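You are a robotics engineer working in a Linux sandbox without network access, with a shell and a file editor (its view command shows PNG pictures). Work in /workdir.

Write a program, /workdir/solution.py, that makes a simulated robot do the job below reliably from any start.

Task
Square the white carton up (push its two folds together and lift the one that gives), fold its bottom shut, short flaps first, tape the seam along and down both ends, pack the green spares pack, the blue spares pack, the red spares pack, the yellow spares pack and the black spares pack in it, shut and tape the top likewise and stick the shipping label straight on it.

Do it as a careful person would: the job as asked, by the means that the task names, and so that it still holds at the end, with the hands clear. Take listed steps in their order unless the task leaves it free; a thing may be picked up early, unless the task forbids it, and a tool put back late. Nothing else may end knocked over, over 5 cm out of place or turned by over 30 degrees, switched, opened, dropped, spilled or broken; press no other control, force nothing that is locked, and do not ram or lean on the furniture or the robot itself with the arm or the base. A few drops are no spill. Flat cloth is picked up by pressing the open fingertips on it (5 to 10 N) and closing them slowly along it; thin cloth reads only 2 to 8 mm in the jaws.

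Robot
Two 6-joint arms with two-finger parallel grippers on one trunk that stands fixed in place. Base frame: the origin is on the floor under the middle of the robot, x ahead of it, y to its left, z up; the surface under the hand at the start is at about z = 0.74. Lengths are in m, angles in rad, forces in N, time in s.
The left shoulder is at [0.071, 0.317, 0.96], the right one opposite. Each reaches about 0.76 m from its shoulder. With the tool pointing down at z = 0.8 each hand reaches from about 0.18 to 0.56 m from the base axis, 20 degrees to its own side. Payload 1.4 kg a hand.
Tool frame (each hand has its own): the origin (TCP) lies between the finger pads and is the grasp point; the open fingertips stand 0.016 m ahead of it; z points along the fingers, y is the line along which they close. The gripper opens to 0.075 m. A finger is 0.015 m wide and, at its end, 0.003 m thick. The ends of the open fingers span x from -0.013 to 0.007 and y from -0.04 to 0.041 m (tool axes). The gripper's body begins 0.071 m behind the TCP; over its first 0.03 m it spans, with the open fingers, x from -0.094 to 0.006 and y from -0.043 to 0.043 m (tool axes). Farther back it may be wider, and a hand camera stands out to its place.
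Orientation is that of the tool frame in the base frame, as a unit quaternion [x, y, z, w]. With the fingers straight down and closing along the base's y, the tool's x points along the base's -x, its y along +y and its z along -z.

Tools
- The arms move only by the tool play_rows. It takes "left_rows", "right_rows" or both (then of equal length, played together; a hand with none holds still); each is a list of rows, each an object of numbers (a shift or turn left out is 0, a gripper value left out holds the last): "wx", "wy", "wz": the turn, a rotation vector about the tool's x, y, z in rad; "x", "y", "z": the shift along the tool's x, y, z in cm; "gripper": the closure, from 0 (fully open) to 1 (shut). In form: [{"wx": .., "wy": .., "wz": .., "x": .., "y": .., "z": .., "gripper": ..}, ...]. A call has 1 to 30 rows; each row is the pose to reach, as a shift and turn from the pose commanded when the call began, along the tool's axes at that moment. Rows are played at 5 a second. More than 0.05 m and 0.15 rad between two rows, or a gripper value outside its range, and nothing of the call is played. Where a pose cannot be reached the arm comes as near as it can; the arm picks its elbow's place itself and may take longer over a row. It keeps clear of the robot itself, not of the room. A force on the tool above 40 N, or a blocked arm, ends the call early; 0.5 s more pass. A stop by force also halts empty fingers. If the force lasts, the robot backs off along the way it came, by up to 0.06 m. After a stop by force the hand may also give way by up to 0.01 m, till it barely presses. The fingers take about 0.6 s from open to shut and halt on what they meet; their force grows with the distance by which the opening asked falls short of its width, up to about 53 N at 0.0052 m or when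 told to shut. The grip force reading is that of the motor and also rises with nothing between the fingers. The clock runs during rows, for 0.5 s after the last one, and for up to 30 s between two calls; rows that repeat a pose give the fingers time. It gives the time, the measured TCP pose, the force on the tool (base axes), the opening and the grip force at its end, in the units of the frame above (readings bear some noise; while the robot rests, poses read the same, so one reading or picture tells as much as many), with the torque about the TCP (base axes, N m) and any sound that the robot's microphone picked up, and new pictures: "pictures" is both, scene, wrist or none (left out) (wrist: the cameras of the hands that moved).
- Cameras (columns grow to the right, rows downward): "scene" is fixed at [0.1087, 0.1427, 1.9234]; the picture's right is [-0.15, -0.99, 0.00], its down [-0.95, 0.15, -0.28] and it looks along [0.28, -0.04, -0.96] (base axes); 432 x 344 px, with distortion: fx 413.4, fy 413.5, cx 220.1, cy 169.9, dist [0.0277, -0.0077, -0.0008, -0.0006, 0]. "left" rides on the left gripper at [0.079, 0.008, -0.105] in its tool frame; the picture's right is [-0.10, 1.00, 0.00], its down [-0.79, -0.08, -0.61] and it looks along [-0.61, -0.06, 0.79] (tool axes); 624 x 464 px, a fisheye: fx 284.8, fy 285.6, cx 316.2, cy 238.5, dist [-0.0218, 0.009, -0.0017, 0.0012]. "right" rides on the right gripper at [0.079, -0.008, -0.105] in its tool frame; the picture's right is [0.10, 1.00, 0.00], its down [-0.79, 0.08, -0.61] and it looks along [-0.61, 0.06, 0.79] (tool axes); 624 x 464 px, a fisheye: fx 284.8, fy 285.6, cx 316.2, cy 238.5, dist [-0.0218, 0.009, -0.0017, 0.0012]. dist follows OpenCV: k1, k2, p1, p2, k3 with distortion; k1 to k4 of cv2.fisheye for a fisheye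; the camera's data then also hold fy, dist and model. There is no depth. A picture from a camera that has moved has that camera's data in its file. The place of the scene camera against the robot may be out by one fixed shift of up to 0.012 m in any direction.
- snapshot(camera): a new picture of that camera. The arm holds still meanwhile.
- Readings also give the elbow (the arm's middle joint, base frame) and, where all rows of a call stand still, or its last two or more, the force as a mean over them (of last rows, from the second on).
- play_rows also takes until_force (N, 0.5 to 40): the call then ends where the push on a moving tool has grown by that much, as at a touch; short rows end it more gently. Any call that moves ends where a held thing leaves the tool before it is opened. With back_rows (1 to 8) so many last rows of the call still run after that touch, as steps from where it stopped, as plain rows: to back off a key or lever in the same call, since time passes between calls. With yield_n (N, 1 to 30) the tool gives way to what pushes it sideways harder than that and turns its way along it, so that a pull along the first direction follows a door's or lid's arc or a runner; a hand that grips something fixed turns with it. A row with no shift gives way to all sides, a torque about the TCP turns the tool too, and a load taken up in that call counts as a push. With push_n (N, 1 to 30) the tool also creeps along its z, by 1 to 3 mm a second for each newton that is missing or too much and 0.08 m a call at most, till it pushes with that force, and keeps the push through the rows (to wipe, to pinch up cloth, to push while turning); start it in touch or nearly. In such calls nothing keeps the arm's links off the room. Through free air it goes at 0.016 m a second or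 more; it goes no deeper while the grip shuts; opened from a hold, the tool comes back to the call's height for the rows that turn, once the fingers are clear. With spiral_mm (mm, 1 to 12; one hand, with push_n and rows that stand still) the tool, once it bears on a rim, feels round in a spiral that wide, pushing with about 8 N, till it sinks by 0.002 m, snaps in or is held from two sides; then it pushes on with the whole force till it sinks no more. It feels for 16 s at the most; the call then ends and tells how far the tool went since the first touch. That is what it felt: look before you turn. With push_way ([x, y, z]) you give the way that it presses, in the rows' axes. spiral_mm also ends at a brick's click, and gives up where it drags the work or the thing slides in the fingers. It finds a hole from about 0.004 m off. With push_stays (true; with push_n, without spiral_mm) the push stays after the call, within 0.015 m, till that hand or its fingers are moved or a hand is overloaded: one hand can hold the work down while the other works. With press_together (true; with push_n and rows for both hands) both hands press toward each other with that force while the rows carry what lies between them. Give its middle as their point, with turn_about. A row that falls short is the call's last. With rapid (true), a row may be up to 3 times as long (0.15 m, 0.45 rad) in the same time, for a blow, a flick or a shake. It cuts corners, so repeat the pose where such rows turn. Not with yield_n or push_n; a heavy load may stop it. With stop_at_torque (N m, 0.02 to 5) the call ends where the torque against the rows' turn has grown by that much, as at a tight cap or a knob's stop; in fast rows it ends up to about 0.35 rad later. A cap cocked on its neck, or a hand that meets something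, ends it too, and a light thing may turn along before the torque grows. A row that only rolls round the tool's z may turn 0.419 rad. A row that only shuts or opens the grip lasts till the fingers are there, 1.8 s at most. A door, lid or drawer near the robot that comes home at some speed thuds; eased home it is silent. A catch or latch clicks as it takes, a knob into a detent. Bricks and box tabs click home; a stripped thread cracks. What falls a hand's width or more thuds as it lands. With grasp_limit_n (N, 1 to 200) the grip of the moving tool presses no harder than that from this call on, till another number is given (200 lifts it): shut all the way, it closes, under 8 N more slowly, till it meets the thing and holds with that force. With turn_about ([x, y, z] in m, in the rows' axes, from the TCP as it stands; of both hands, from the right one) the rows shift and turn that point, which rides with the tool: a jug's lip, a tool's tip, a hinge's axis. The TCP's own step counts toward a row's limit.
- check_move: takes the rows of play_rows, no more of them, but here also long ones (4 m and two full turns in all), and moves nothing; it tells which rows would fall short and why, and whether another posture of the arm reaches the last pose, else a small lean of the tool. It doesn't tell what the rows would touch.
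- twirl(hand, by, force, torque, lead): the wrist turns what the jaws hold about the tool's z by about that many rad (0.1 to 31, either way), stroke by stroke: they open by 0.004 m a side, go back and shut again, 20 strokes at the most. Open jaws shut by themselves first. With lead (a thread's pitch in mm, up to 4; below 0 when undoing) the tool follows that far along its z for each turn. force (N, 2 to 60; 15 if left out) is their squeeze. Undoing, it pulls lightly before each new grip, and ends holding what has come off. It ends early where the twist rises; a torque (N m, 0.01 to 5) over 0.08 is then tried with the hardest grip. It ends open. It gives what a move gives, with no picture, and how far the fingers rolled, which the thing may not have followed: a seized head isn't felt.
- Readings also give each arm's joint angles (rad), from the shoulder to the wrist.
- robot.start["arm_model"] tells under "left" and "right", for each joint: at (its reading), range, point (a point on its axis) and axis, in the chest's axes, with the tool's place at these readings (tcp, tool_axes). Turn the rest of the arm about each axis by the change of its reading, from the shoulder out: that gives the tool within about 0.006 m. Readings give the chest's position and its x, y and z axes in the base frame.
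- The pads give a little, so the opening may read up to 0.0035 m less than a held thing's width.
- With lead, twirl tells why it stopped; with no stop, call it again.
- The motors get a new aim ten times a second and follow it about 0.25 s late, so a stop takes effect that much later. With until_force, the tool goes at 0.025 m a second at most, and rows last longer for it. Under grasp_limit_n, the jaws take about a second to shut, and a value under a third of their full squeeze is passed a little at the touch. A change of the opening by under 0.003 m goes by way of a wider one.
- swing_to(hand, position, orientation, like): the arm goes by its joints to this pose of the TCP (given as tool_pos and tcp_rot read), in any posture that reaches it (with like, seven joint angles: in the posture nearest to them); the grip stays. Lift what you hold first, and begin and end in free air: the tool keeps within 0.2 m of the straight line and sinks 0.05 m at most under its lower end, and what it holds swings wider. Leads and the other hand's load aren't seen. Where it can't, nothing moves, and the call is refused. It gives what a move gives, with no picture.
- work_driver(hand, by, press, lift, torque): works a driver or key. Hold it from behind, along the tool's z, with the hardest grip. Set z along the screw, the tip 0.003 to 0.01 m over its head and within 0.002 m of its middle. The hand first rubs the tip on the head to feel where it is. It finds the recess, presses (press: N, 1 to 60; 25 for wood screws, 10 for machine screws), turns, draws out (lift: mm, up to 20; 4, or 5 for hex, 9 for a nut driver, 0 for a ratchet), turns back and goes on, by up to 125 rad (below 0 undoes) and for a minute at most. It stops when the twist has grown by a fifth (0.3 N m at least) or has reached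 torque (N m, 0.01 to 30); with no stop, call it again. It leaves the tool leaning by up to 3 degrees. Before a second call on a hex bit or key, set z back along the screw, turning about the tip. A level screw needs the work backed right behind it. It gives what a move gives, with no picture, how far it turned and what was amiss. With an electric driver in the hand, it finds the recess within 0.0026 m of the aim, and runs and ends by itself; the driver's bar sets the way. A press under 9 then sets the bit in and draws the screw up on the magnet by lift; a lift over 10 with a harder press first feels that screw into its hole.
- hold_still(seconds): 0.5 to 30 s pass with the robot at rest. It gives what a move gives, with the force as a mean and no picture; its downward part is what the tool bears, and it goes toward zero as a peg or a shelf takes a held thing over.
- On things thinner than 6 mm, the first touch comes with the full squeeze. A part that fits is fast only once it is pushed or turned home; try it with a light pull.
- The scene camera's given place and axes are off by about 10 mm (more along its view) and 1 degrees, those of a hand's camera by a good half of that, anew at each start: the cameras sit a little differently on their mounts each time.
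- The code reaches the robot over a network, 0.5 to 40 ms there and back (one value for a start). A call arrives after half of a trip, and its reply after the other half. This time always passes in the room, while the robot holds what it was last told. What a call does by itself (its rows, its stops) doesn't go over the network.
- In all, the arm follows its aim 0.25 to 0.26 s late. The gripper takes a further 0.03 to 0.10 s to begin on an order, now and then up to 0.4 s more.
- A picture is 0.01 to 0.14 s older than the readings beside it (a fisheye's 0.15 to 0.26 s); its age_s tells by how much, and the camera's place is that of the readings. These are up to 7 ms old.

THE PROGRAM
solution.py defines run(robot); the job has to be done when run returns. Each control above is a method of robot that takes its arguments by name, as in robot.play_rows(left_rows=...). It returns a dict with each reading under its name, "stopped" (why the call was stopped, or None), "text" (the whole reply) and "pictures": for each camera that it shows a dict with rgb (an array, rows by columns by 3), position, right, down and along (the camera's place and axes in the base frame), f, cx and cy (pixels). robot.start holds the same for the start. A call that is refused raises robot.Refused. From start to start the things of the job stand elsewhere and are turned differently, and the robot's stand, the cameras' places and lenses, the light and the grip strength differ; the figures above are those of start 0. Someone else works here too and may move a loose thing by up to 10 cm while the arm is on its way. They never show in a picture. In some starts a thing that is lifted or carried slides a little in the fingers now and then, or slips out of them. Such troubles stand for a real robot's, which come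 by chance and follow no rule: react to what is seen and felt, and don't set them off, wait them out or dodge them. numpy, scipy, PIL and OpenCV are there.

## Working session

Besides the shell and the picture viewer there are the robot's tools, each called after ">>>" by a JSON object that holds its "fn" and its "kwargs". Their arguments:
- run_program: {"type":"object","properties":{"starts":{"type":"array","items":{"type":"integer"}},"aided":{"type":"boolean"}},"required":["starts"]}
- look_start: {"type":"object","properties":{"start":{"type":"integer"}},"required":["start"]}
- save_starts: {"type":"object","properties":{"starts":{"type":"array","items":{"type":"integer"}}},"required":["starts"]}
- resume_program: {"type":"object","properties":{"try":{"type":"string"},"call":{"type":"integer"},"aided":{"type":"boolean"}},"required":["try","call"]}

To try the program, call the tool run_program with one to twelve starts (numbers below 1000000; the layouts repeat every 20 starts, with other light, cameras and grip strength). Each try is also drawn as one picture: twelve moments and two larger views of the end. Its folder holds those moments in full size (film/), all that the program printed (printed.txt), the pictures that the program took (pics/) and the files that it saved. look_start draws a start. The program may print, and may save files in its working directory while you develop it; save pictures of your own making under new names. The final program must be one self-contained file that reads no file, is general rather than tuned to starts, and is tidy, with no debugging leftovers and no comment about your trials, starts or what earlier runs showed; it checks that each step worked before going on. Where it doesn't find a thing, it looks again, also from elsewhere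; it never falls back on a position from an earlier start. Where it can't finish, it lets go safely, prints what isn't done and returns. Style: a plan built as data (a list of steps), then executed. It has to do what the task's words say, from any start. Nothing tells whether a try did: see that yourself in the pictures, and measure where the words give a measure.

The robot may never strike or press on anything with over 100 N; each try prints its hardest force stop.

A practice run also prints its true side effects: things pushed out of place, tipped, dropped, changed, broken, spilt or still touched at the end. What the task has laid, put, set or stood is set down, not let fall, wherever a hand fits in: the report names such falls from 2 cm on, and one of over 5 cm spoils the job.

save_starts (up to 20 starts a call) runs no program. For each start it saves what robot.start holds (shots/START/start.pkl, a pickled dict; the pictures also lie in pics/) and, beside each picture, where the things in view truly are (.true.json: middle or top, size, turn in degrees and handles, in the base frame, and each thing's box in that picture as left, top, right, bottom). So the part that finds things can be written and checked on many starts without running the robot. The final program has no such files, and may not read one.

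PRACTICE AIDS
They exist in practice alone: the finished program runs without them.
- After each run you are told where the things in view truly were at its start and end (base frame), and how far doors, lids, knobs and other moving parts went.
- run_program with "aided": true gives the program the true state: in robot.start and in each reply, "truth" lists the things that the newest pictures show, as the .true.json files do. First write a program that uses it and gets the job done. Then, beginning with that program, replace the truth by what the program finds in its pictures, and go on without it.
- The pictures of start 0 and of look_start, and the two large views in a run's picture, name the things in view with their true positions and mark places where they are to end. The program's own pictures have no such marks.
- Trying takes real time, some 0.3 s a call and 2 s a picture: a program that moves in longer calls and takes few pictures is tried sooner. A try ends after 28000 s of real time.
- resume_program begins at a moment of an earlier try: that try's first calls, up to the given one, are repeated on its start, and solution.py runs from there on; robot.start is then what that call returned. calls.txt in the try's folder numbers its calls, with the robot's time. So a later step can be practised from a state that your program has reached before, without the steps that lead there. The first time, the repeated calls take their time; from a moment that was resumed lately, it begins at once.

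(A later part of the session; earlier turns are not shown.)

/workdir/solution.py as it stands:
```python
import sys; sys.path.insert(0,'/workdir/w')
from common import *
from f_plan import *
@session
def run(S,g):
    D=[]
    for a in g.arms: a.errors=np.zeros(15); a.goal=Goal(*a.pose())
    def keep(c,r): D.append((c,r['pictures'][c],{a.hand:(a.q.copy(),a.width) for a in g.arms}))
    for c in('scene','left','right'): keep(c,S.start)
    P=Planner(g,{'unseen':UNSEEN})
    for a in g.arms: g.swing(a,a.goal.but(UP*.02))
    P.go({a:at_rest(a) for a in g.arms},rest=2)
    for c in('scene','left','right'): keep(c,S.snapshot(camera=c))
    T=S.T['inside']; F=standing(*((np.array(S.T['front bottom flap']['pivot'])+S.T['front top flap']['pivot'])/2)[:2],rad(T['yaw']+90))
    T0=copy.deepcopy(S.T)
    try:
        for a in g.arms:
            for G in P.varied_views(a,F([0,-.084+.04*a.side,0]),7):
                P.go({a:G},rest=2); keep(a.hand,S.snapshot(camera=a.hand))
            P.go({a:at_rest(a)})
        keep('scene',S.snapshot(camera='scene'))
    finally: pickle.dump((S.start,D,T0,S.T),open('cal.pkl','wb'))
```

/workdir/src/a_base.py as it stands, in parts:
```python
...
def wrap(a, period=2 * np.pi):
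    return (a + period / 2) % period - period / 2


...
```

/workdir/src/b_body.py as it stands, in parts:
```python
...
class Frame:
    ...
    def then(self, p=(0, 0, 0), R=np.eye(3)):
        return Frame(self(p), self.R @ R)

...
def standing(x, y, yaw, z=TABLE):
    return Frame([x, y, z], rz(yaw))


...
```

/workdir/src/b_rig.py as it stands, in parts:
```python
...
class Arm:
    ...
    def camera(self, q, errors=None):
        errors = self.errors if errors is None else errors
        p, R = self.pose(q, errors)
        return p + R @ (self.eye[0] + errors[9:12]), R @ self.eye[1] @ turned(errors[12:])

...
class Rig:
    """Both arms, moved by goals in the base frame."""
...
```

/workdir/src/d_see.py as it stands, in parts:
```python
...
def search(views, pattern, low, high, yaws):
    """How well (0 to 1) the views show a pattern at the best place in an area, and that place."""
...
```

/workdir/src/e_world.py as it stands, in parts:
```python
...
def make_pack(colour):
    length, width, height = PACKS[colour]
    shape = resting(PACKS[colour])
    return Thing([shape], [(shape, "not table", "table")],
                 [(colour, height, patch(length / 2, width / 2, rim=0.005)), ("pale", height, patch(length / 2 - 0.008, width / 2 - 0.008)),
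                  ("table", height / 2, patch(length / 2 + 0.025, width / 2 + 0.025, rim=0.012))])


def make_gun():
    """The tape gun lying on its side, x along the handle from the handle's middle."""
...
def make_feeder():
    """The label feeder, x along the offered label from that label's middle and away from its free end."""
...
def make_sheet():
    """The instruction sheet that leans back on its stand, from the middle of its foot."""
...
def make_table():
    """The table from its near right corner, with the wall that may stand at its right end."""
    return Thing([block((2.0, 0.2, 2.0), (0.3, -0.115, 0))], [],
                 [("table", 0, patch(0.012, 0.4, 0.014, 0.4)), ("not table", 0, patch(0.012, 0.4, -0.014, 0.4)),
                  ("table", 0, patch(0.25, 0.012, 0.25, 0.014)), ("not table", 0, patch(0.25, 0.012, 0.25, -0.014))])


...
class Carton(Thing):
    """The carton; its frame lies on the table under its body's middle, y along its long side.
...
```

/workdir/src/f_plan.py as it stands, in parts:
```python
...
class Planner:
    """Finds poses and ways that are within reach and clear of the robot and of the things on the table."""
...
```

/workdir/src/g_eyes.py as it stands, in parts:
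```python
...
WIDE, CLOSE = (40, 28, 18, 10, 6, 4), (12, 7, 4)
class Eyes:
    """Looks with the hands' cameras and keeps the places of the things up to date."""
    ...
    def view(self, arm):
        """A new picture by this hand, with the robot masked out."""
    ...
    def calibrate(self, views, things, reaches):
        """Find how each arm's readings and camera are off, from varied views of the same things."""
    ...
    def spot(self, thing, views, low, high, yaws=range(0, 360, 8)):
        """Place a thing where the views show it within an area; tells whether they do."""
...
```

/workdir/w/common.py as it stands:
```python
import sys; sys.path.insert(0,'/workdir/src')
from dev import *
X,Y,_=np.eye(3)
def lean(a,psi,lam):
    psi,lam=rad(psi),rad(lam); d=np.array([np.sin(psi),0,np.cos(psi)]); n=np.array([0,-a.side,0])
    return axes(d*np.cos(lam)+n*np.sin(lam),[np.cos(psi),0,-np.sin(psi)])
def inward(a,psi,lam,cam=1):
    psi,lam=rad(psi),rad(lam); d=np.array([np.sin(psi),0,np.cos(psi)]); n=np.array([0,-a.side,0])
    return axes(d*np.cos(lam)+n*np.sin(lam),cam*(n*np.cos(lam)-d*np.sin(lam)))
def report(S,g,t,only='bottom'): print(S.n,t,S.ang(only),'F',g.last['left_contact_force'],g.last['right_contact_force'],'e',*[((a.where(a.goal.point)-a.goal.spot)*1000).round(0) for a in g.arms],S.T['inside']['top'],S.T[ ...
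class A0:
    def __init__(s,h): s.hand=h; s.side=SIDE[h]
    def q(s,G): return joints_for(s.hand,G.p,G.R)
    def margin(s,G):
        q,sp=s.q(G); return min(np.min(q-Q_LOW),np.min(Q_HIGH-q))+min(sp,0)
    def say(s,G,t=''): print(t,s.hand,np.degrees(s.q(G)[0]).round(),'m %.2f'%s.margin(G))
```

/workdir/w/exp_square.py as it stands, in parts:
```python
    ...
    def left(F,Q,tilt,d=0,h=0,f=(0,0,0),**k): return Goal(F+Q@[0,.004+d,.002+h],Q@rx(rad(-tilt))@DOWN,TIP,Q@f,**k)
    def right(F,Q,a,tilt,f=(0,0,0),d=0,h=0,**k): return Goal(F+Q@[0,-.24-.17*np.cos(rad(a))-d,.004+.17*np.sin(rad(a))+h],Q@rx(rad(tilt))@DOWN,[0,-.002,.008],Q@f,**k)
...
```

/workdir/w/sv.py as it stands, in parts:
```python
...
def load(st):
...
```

```bash
cd /workdir && python3 -c "
import json
for t in json.load(open('shots/0/pics/000_scene.true.json')) if isinstance(json.load(open('shots/0/pics/000_scene.true.json')),list) else json.load(open('shots/0/pics/000_scene.true.json')).items(): print(t)
" 2>&1 | cut -c1-420; ls shots/0 shots/0/pics; cat w/m.py; cat w/c.py; for n in 046 047 048 049; do echo == $n; cat runs/${n}_*/printed.txt | cut -c1-200; done
```

```text
('time_s', 0.0)
('things', [{'name': 'white carton', 'centre': [0.366, 0.153, 0.742], 'size': [0.24, 0.101, 0.004], 'yaw': -73.0, 'tilt': 0, 'foot_top_z': [0.74, 0.743]}, {'name': 'spares pack', 'centre': [0.649, 0.178, 0.76], 'size': [0.09, 0.052, 0.04], 'yaw': 89.0, 'tilt': 0, 'foot_top_z': [0.74, 0.78], 'box': [162, 98, 194, 123]}, {'name': 'white carton inside', 'top': [0.323, 0.14, 0.828], 'size': [0.228, 0.158], 'yaw': -73.0},
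shots/0:
pics
start.pkl

shots/0/pics:
000_left.json
000_left.png
000_left.true.json
000_right.json
000_right.png
000_right.true.json
000_scene.json
000_scene.png
000_scene.true.json
#!/usr/bin/env python3
"""montage: m.py out cols scale files..."""
import sys,cv2,numpy as np,os
out,cols,sc=sys.argv[1],int(sys.argv[2]),float(sys.argv[3])
ims=[]
for f in sys.argv[4:]:
    im=cv2.imread(f)
    if im is None: continue
    W=int(624*sc);H=int(464*sc)
    s=min(W/im.shape[1],H/im.shape[0])
    im=cv2.resize(im,None,fx=s,fy=s,interpolation=cv2.INTER_CUBIC if s>1 else cv2.INTER_AREA)
    c=np.zeros((H,W,3),np.uint8); c[:im.shape[0],:im.shape[1]]=im[:H,:W]
    cv2.putText(c,os.path.basename(f)[:-4],(3,14),0,.5,(0,255,255),1)
    ims.append(c)
while len(ims)%cols: ims.append(ims[0]*0)
cv2.imwrite(out,np.vstack([np.hstack(ims[i:i+cols]) for i in range(0,len(ims),cols)]))
#!/usr/bin/env python3
"""crops: c.py out cols size file:x:y:half[:rot] ..."""
import sys,cv2,numpy as np,os
out,cols,S=sys.argv[1],int(sys.argv[2]),int(sys.argv[3]); ims=[]
for a in sys.argv[4:]:
    f,x,y,h,*r=a.split(':'); im=cv2.imread(f); x,y,h=float(x),float(y),float(h); s=S/2/h
    c=cv2.warpAffine(im,np.array([[s,0,S/2-s*x],[0,s,S/2-s*y]]),(S,S),flags=cv2.INTER_CUBIC)
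    c=(255*(c/255.)**.7).astype(np.uint8)
    if r: c=c[::-1,::-1].copy()
    cv2.putText(c,os.path.basename(f)[:-4],(3,14),0,.5,(0,255,255),1); ims.append(c)
while len(ims)%cols: ims.append(ims[0]*0)
cv2.imwrite(out,np.vstack([np.hstack(ims[i:i+cols]) for i in range(0,len(ims),cols)]))
== 046
126 near  bbf=90 bw=92 lw=88 roller [   0. -143.  -58.] gam 15 F [ 3.8 -1.3 -4.3] w 0.0218 [0.446, -0.031, 0.921] -74.0 
127 press  bbf=90 bw=92 lw=88 roller [   3. -138.  -55.] gam 14 F [ 3.4 -6.5 -4.8] w 0.0218 [0.446, -0.031, 0.921] -74.0 
  #128 heard rip
128 up  bbf=90 bw=92 lw=88 roller [   5. -139.  -12.] gam 15 F [ 1.3 -3.3 -7.3] w 0.0218 [0.446, -0.031, 0.921] -74.0 
  #129 heard rip
129 up  bbf=90 bw=92 lw=88 roller [   6. -136.    9.] gam 16 F [ 1.4 -1.1 -5.6] w 0.0218 [0.446, -0.031, 0.921] -74.0 
130 over  bbf=90 bw=92 lw=88 roller [   3. -126.   23.] gam 16 F [ 0.2 -1.5 -7.3] w 0.0218 [0.446, -0.031, 0.921] -74.0 
131 over  bbf=90 bw=92 lw=88 roller [   1. -108.   18.] gam 16 F [ 4.6 -0.6 -2.9] w 0.0218 [0.446, -0.031, 0.921] -74.0 
  #132 heard rip
132 land  bbf=90 bw=92 lw=88 roller [   2. -108.   14.] gam 16 F [-2.  -1.1  3.9] w 0.0218 [0.446, -0.031, 0.921] -74.0 
  #133 heard rip
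133 top  bbf=90 bw=92 lw=88 roller [  3. -59.  14.] gam 16 F [-3.  -0.9  0.5] w 0.0218 [0.446, -0.031, 0.921] -74.0 
  #135 heard rip
135 top  bbf=90 bw=92 lw=88 roller [ 5. -1. 14.] gam 25 F [-0.2 -1.6  3.6] w 0.0218 [0.446, -0.031, 0.921] -74.0 
  #136 heard rip
136 top  bbf=90 bw=92 lw=88 roller [ 3. 27. 13.] gam 32 F [-0.5 -1.3  4. ] w 0.0218 [0.446, -0.031, 0.921] -74.0 
    red tape gun {'centre': [0.474, -0.113, 1.034], 'yaw': 104.0, 'tilt': 90} 
139 L up  bbf=90 bw=92 lw=88 roller [ 3. 29. 14.] gam 32 F [ 0.9 -0.9  2.3] w 0.0218 [0.443, -0.032, 0.921] -74.0 
142 L off  bbf=90 lw=88 rw=88 roller [ 3. 29. 14.] gam 32 F [ 0.8 -1.6  2.2] w 0.0218 [0.443, -0.032, 0.921] -74.0 
real 45
== 047
  #143 heard rip, rip
143 top  bbf=90 bw=92 lw=88 rw=88 roller [ 1. 73. 16.] gam 1 F [-1.5 -1.9  0.2] w 0.0218 [0.441, -0.032, 0.921] -74.0 
  #144 heard rip, rip
144 top  bbf=90 bw=92 lw=88 roller [  2. 109.  16.] gam -51 F [-2.4 -5.5  1.2] w 0.0218 [0.441, -0.032, 0.921] -74.0 
145 edge  bbf=90 bw=92 lw=88 roller [  1. 120.  17.] gam -55 F [-3.2 -7.4 -1.9] w 0.0218 [0.441, -0.032, 0.921] -74.0 
146 corner  bbf=90 bw=92 lw=88 roller [  1. 135.   8.] gam -54 F [-1.7 -3.1 -4.6] w 0.0218 [0.441, -0.032, 0.921] -74.0 
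147 corner  bbf=90 bw=92 lw=88 roller [ -0. 135.  -0.] gam -55 F [ 0.5  1.1 -2.5] w 0.0218 [0.441, -0.032, 0.921] -74.0 
148 down  bbf=90 bw=92 lw=88 roller [ -1. 134. -18.] gam -55 F [-0.7  0.5 -1.5] w 0.0218 [0.441, -0.033, 0.921] -74.0 
149 down  bbf=90 bw=92 lw=88 roller [ -2. 131. -59.] gam -55 F [ 0.7  0.9 -2.5] w 0.0218 [0.441, -0.036, 0.921] -74.0 
152 cut  bbf=90 bw=92 lw=88 roller [ -0. 128. -58.] gam -46 F [ 3.5  5.9 -5.2] w 0.0218 [0.442, -0.039, 0.921] -74.0 
153 cut  bbf=90 bw=92 lw=88 roller [ -0. 129. -58.] gam -39 F [ 3.4  5.4 -5.7] w 0.0218 [0.442, -0.039, 0.921] -73.0 
154 cut  bbf=90 bw=92 lw=88 roller [ -1. 128. -60.] gam -32 F [ 2.7  4.4 -4. ] w 0.0218 [0.445, -0.049, 0.921] -73.0 
155 cut  bbf=90 bw=92 lw=88 roller [  1. 128. -61.] gam -24 F [ 3.   4.7 -4.4] w 0.0218 [0.448, -0.06, 0.921] -73.0 
  #156 heard snap
156 away  bbf=90 bw=92 lw=88 roller [  3. 171. -57.] gam -21 F [-3.4 -5.9 -4.6] w 0.0218 [0.448, -0.06, 0.921] -73.0 
    red tape gun {'centre': [0.4, 0.141, 1.013], 'yaw': -72.0, 'tilt': 91} 
real 61
== 048
157 away  bbf=90 lw=88 rw=88 roller [  -1. -252.   55.] gam 1 F [-3.6  2.  -6.1] w 0.0218 [0.448, -0.06, 0.921] -73.0 
real 16
== 049
135 f=1  bbf=90 bw=92 lw=88 roller [  2. -41.  16.] gam 16 F [-1.3 -0.1 -2.7] w 0.0218 [0.446, -0.031, 0.921] -74.0 
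137 f=1.5  bbf=90 bw=92 lw=88 roller [  1. -24.  17.] gam 16 F [-3.4 -0.9 -3.9] w 0.0218 [0.446, -0.031, 0.921] -74.0 
139 f=2  bbf=90 bw=92 lw=88 roller [ 3. -9. 17.] gam 16 F [-3.7 -1.3 -5.1] w 0.0218 [0.446, -0.031, 0.921] -74.0 
141 f=2.5  bbf=90 bw=92 lw=88 roller [ 2.  6. 16.] gam 16 F [-3.4 -2.1 -4. ] w 0.0218 [0.446, -0.031, 0.921] -74.0 
  #142 heard snap, rip
143 f=3  bbf=90 bw=92 lw=88 roller [ 3. 23. 17.] gam 16 F [-3.9 -2.7 -3.6] w 0.0218 [0.446, -0.031, 0.921] -74.0 
  #144 heard rip
144 tilt 35  bbf=90 bw=92 lw=88 roller [ 2. 19. 13.] gam 35 F [-0.7 -0.6  3.7] w 0.0218 [0.446, -0.031, 0.921] -74.0 
145 tilt 42  bbf=90 bw=92 lw=88 roller [ 2. 17. 14.] gam 41 F [-0.2  0.3  3.4] w 0.0218 [0.446, -0.031, 0.921] -74.0 
146 tilt 47  bbf=90 bw=92 lw=88 roller [ 6. 16. 22.] gam 45 F [-1.8 -0.8  6.5] w 0.0218 [0.448, -0.03, 0.921] -74.0 
147 tilt 52  bbf=90 bw=92 lw=88 roller [10. 15. 32.] gam 51 F [-4.5 -0.4  9.1] w 0.0218 [0.449, -0.03, 0.921] -74.0 
148 tilt 57  bbf=90 bw=92 lw=88 roller [14. 14. 43.] gam 56 F [-3.5 -2.8 10.5] w 0.0218 [0.449, -0.03, 0.921] -74.0 
149 tilt 62  bbf=90 bw=92 lw=88 roller [19. 10. 53.] gam 62 F [-2.5 -3.7 11.4] w 0.0218 [0.45, -0.03, 0.921] -74.0 
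150 tilt 68  bbf=90 bw=92 lw=88 roller [21.  6. 63.] gam 68 F [-2.  -4.2 13.5] w 0.0218 [0.451, -0.03, 0.92] -74.0 
151 tilt 75  bbf=90 bw=92 lw=88 roller [28. -5. 75.] gam 78 F [ -4.3 -11.3  24.4] w 0.022 [0.452, -0.029, 0.92] -74.0 
153 lift 0.02  bbf=90 bw=92 lw=88 roller [27. -4. 88.] gam 78 F [ 0.2 -8.6  6.3] w 0.0218 [0.45, -0.029, 0.92] -74.0 
154 lift 0.03  bbf=90 bw=92 lw=88 roller [26. -2. 87.] gam 77 F [ 2.6 -7.2  2.7] w 0.0218 [0.447, -0.03, 0.921] -74.0 
155 lift 0.04  bbf=90 bw=92 lw=88 roller [24.  2. 87.] gam 76 F [ 2.9 -5.   0.9] w 0.0218 [0.446, -0.031, 0.921] -74.0 
156 lift 0.06  bbf=90 bw=92 lw=88 roller [ 9. 15. 86.] gam 76 F [ 1.  -2.2 -3.5] w 0.0218 [0.446, -0.031, 0.921] -74.0 
real 24
```

```bash
cd /workdir && ls runs/047_start0/pics runs/048_start0/pics runs/046_start0/pics runs/044_start0/pics | grep png | tr '\n' ' '; python3 w/m.py w/a.png 3 0.75 $(ls runs/046_start0/pics/*left.png runs/047_start0/pics/*left.png runs/048_start0/pics/*left.png runs/048_start0/pics/*right.png| tail -9)
```

```text
140_scene.png 150_scene.png 151_left.png 159_left.png 160_scene.png 170_scene.png 173_left.png 174_scene.png 177_left.png 178_scene.png 179_scene.png 190_left.png 191_scene.png 197_left.png 198_scene.png 202_left.png 205_left.png 206_scene.png ls: cannot access 'runs/048_start0/pics/*right.png': No such file or directory
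```

View /workdir/w/a.png

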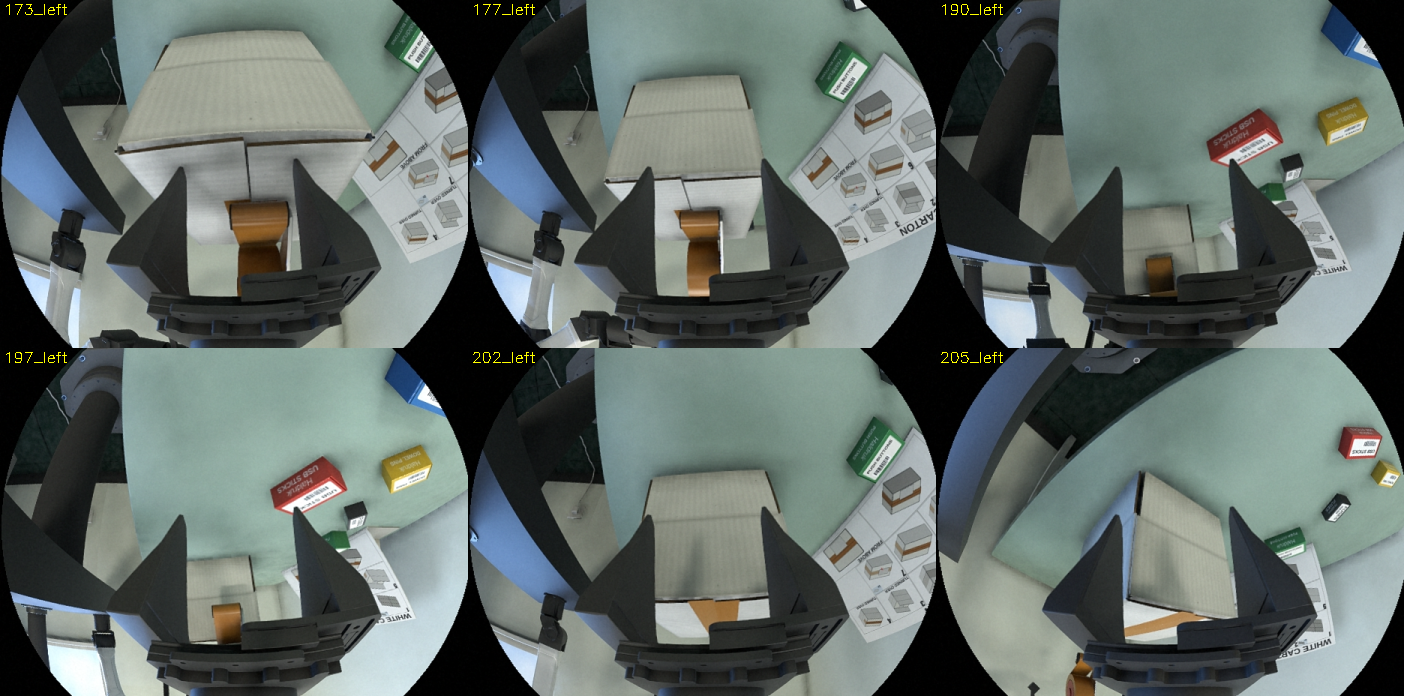

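```bash
cd /workdir && ls runs/00[2-9]*/pics runs/01[0-6]*/pics | grep -c png; grep -l -i sheet runs/0[01]*/solution.py; ls runs/002_start1/pics runs/003_start7/pics | grep png | tr '\n' ' '; python3 w/m.py w/a.png 2 1.0 $(ls runs/003_start7/pics/*right.png | tail -4)
```

```text
131
runs/004_start19/solution.py
000_left.png 000_right.png 000_scene.png 000_left.png 000_right.png 000_scene.png 002_scene.png 004_right.png 004_scene.png 006_right.png 008_right.png 010_right.png 012_right.png 014_right.png 019_right.png 021_right.png 025_left.png 027_left.png 028_scene.png 
```

View /workdir/w/a.png

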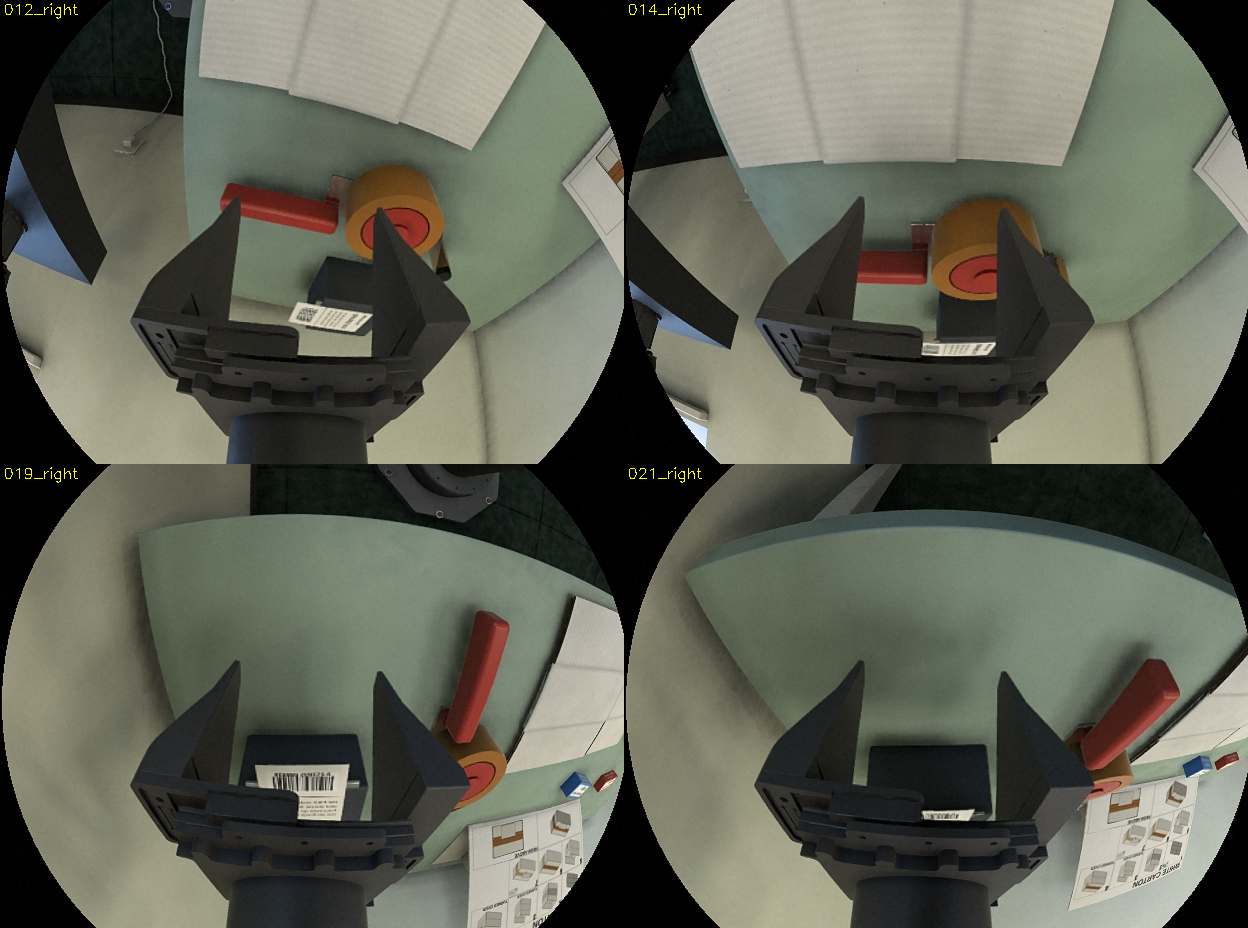

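```bash
cd /workdir && ls runs/004_start19/pics | grep png | tr '\n' ' '; grep -n -i sheet runs/004_start19/solution.py; python3 w/m.py w/a.png 2 1.1 $(ls runs/004_start19/pics/*.png | grep -v 000_ | grep -v scene | head -2)
```

```text
000_left.png 000_right.png 000_scene.png 003_scene.png 005_left.png 009_right.png 012_right.png 017_right.png 019_right.png 021_scene.png 023_left.png 026_left.png 030_scene.png 031_left.png 033_scene.png 034_left.png 7:    # sheet
8:    g.go('left',[0.62,0.15,0.88],axes([.45,-.1,-1],[-1,0,0])); g.st('sheet','left'); g.snap('left')
```

View /workdir/w/a.png

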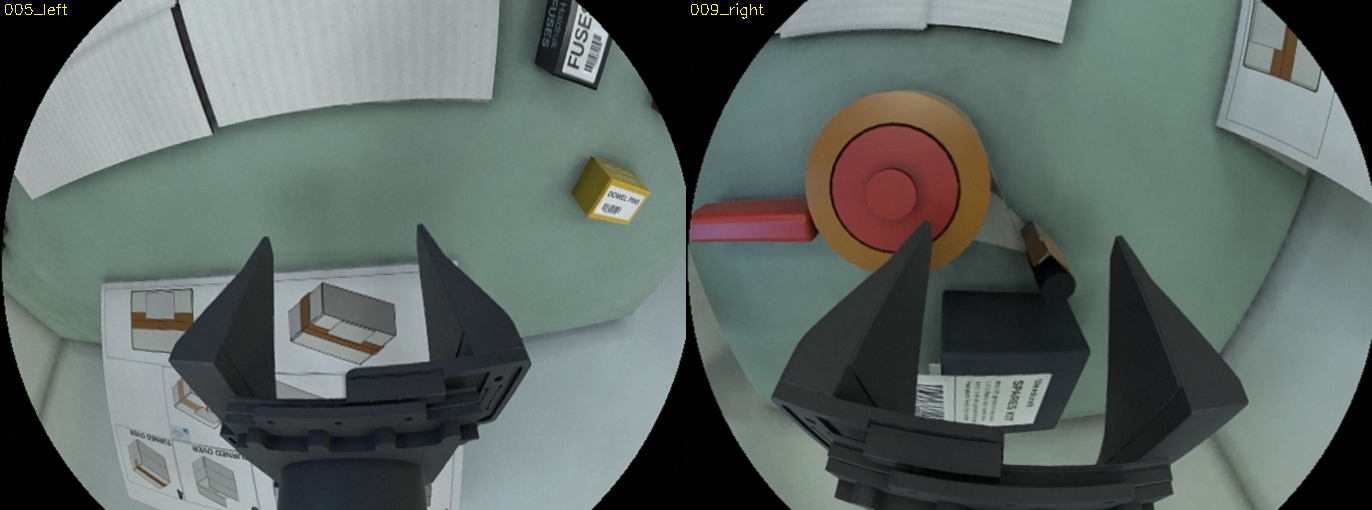

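```bash
cd /workdir && cat > w/off.py <<'EOF'
"""offline survey test on runs/054 data"""
import sys; sys.path[:0]=['/workdir/src','/workdir/w']
from dev import *
from g_eyes import *
class Replay:
    def __init__(s,start): s.start=start
    def snapshot(s,camera): return {'pictures':{camera:s.pic}}
def load(st):
    start,D,T0,T=pickle.load(open(f'/workdir/runs/054_start{st}/cal.pkl','rb'))
    r=Replay(start); g=Rig(r); P=Planner(g,{}); E=Eyes(P); V=[]
    for c,pic,state in D[6:]+D[:6]:
        if c=='scene': continue
        for a in g.arms: a.q,a.width=state[a.hand]
        r.pic=pic; V.append(E.view(getattr(g,c)))
    return g,P,E,V,T
def true_flat(T): return standing(*((np.array(T['front bottom flap']['pivot'])+T['front top flap']['pivot'])/2)[:2],rad(T['inside']['yaw']+90))
def diff(f,p,yaw,per=360): return '(%+.0f %+.0f %+.1f)'%(*(1000*(f.p[:2]-np.array(p)[:2])),wrap(np.degrees(f.yaw)-yaw,per))
if __name__=='__main__':
  for st in map(int,sys.argv[1:]):
    t=time.time(); g,P,E,V,T=load(st); F=true_flat(T); o=f'{st} '
    m,f=search(V[:7],FLAT_PATTERN,(.2,-.25),(.62,.35),rad(range(-42,43,6)))
    C=Carton(f.then([0,-FLAT_MIDDLE,0])); o+=f'{m:.2f} '+diff(C.frame,F.p,np.degrees(F.yaw))
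    n=E.calibrate(V[:14],[C],WIDE); o+=f' n {n} '+diff(C.frame,F.p,np.degrees(F.yaw))
    for v in V: v.p,v.R=v.arm.camera(v.q)
    print(o,'%.0fs'%(time.time()-t)); o='   '; th=[C]
    for c in PACKS:
        p=make_pack(c); ok=E.spot(p,V,(.15,-.1),(.82,.75)); o+=c[:3]+(diff(p.frame,T[c]['centre'],T[c]['yaw'],180) if ok else ' NO '); th+=[p]*ok
    p=make_gun(); ok=E.spot(p,V,(.15,-.55),(.6,0)); o+=' gun'+(diff(p.frame,T['red tape gun']['handles'][0],2) if ok else 'NO'); th+=[p]*ok
    p=make_feeder(); ok=E.spot(p,V,(.25,-.65),(.8,0)); o+=' lab'+(diff(p.frame,T['shipping label']['centre'],T['shipping label']['yaw']+90) if ok else 'NO')
    p=make_sheet(); ok=E.spot(p,V,(.48,-.3),(.9,.45),range(-21,22,3)); o+=' sheet'+(diff(p.frame,[0,0],0) if ok else 'NO')
    p=make_table(); ok=E.spot(p,V,(.08,-.7),(.38,-.35),range(-4,5,2)); o+=' table'+(diff(p.frame,np.array(T['red tape gun']['centre'])-[.213,.294,0],0) if ok else 'NO')
    print(o,'%.0fs'%(time.time()-t))
    e0=np.r_[g.left.errors,g.right.errors]; n=E.calibrate(V,th,CLOSE); print('   ',n,diff(C.frame,F.p,np.degrees(F.yaw)),((np.r_[g.left.errors,g.right.errors]-e0)*1000).round().astype(int),'%.0fs'%(time.time()-t))
EOF
(python3 w/off.py 20 21 22 23 > /tmp/o1 2>&1 &  python3 w/off.py 25 26 27 28 29 > /tmp/o2 2>&1; wait; cat /tmp/o1 /tmp/o2)
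```

```text
20 0.90 (+1 -5 +1.0) n [1416.] (-3 -1 +1.1) 4s
   gre(-4 +3 +0.9)blu(-7 -1 +1.5)red(-5 -0 +1.8)yel(-8 +1 +4.7)bla(-7 +1 -0.1) gun(+5 +3 +1.0) lab(-4 +17 -179.3) sheet(+723 +49 +2.5) table(+4 -21 +0.0) 8s
    [1723.  357.  333.  382.  355.  282.  532.] (-3 -1 +0.6) [ -4   1   7  -8   1   4   0   2   2   1   0  -1  -3   2  -1   1   4  10 -10  -7   8   3  -3   4   1   1  -1  -5  -6   0] 10s
21 0.81 (+18 -10 +0.0) n [1170.] (-5 -1 +0.7) 4s
   gre(-2 -6 -0.1)blu(+2 -1 +1.5)red(+1 -4 -0.3)yel(-1 -3 +4.3)bla(-3 -5 -1.7) gun(-1 +2 +0.6) lab(-9 +8 +178.3) sheet(+598 +1 -4.9) table(-11 -29 -2.0) 8s
    [1350.  252.  377.  395.  342.  288.  729.] (-4 -1 +1.0) [  0   8 -16  13  -1 -13  -2   2   1   0   1  -1   0  -6   3   0   8  -1  -5  -1  -5   0  -1   2   0   0   0   4  -1  -1] 10s
22 0.79 (-9 +6 -2.0) n [1508.] (+1 -1 +0.5) 3s
   gre(+4 +1 +0.8)blu(+3 +4 -1.8)red(+2 -1 -0.4)yel(+4 +0 +0.7)bla(-0 -2 -2.0) gun(+1 +4 -0.7) lab(-5 -1 -0.1) sheet(+639 +99 -0.1) table(+4 -25 +0.0) 8s
    [1822.  368.  226.  509.  246.  259.  436.] (-0 -2 +0.6) [ -7 -13  -7  17   0 -15  -1   1  -4   0   0  -1   2  -3   0   4  14   8 -12  -2  -1   3   0   9   1   0  -1  -5  -4   5] 9s
23 0.81 (+1 -6 +0.0) n [1621.] (+2 +1 +0.3) 4s
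   gre(+3 +1 +0.4)blu(+3 +1 -0.1)red(+3 +1 +1.6)yel(+2 +3 -0.6)bla(+1 +1 -2.3) gun(+3 +1 +0.7) lab(-2 +1 +0.7) sheet(+603 +67 -1.7) table(+5 -26 +0.0) 9s
    [2007.  413.  404.  355.  233.  347.  477.] (-1 +1 +0.5) [ -9  -9   3   3   0 -20   0   3  -1   0   1   0   2  -6   2   5   3   3  -2  -2   0   2  -1   2   1   0  -1  -3  -2   3] 10s
25 0.78 (-8 -4 +0.0) n [1289.] (+0 -2 -0.2) 4s
   gre(+2 -5 +2.3)blu(+4 -2 +1.1)red(+5 -1 -1.8)yel(+2 -2 -4.0)bla(+2 -0 -0.6) gun(-0 +2 -1.2) lab(-5 -2 +0.8) sheet(+679 +33 +1.1) table(-3 -30 +0.0) 8s
    [1597.  359.  480.  335.  369.  288.  471.] (-3 -2 +0.9) [ -6  -5   3   3   1 -26   0   3  -1   0   1  -1  -1  -5  -2   2   8 -10   8   0 -11   0   1  -2   1   0  -2   1  -1  -5] 10s
26 0.81 (+6 -5 -1.0) n [1632.] (+2 +1 +0.0) 4s
   gre(-2 +2 +0.9)blu(-2 +1 +0.4)red(-3 +2 +1.1)yel(-1 +2 +1.6)bla(-0 +3 +4.7) gun(+5 +2 +1.1) lab(+0 +10 -179.4) sheet(+688 +101 -0.1) table(+3 -23 +0.0) 8s
    [1959.  405.  273.  381.  403.  292.  570.] (+1 +1 +0.1) [ -8   1  20 -23   3 -10   1   4   5   1   0   0  -2  -1  -1   1  11  -6   2  -2  -1   1  -1   3   1   0   0  -2  -3   1] 10s
27 0.73 (-6 -17 +4.0) n [1672.] (+3 -2 -0.1) 4s
   gre(+3 -1 -0.9)blu(+3 -1 -2.0)red(+4 -0 -0.5)yel(+5 -0 -1.8)bla(+4 -2 +0.7) gun(+4 +2 -0.4) lab(-1 +3 +0.3) sheet(+776 +92 -3.5) table(+2 -27 +0.0) 8s
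    [2035.  407.  460.  371.  211.  201.  564.] (+1 -0 +0.2) [ -9   3  19 -21   0 -17   1   4   5   0   1   0  -4  -5  -4   2   6 -12   7  -5  -3  -1  -2   0   1   1  -1   0  -7  -2] 10s
28 0.72 (+0 -29 +0.0) n [1501.] (+3 +0 +0.8) 3s
   gre(-3 -2 -0.3)blu(+1 -1 +4.0)red(+2 -1 +1.4)yel(-3 -2 +2.0)bla(-2 +1 +0.2) gun(+7 +3 +0.5) lab(-12 +28 +91.1) sheet(+791 +97 +0.8) table(+5 -20 +0.0) 8s
    [1763.  382.  354.  304.  212.  244.  472.] (+2 -1 +0.7) [ -8  10   7 -12   3  -8   0   5   5   1   0  -1  -3   1  -3   3  14  -6   0  -4  15   1  -3   5   1   1  -1  -4  -6   2] 10s
29 0.80 (+5 -2 -3.0) n [1245.] (-3 -0 +0.7) 2s
   gre(-2 +0 +0.2)blu(-2 -0 +1.1)red(-3 -1 +0.7)yel(-0 +1 +0.6)bla(-3 +2 +4.0) gun(-2 +7 -1.4) lab(-4 +9 -0.0) sheet(+623 +33 -9.8) table(+3 -25 +0.0) 7s
    [1447.  490.  437.  415.  326.  254.  522.] (-3 -1 +1.3) [ 0  0 -4  7 -2 -9  0 -1  0  1  1 -1 -3 -4 -4  2  3  5 -5  2 -4  1  1  3  1  0 -1 -4  0 -2] 10s
```

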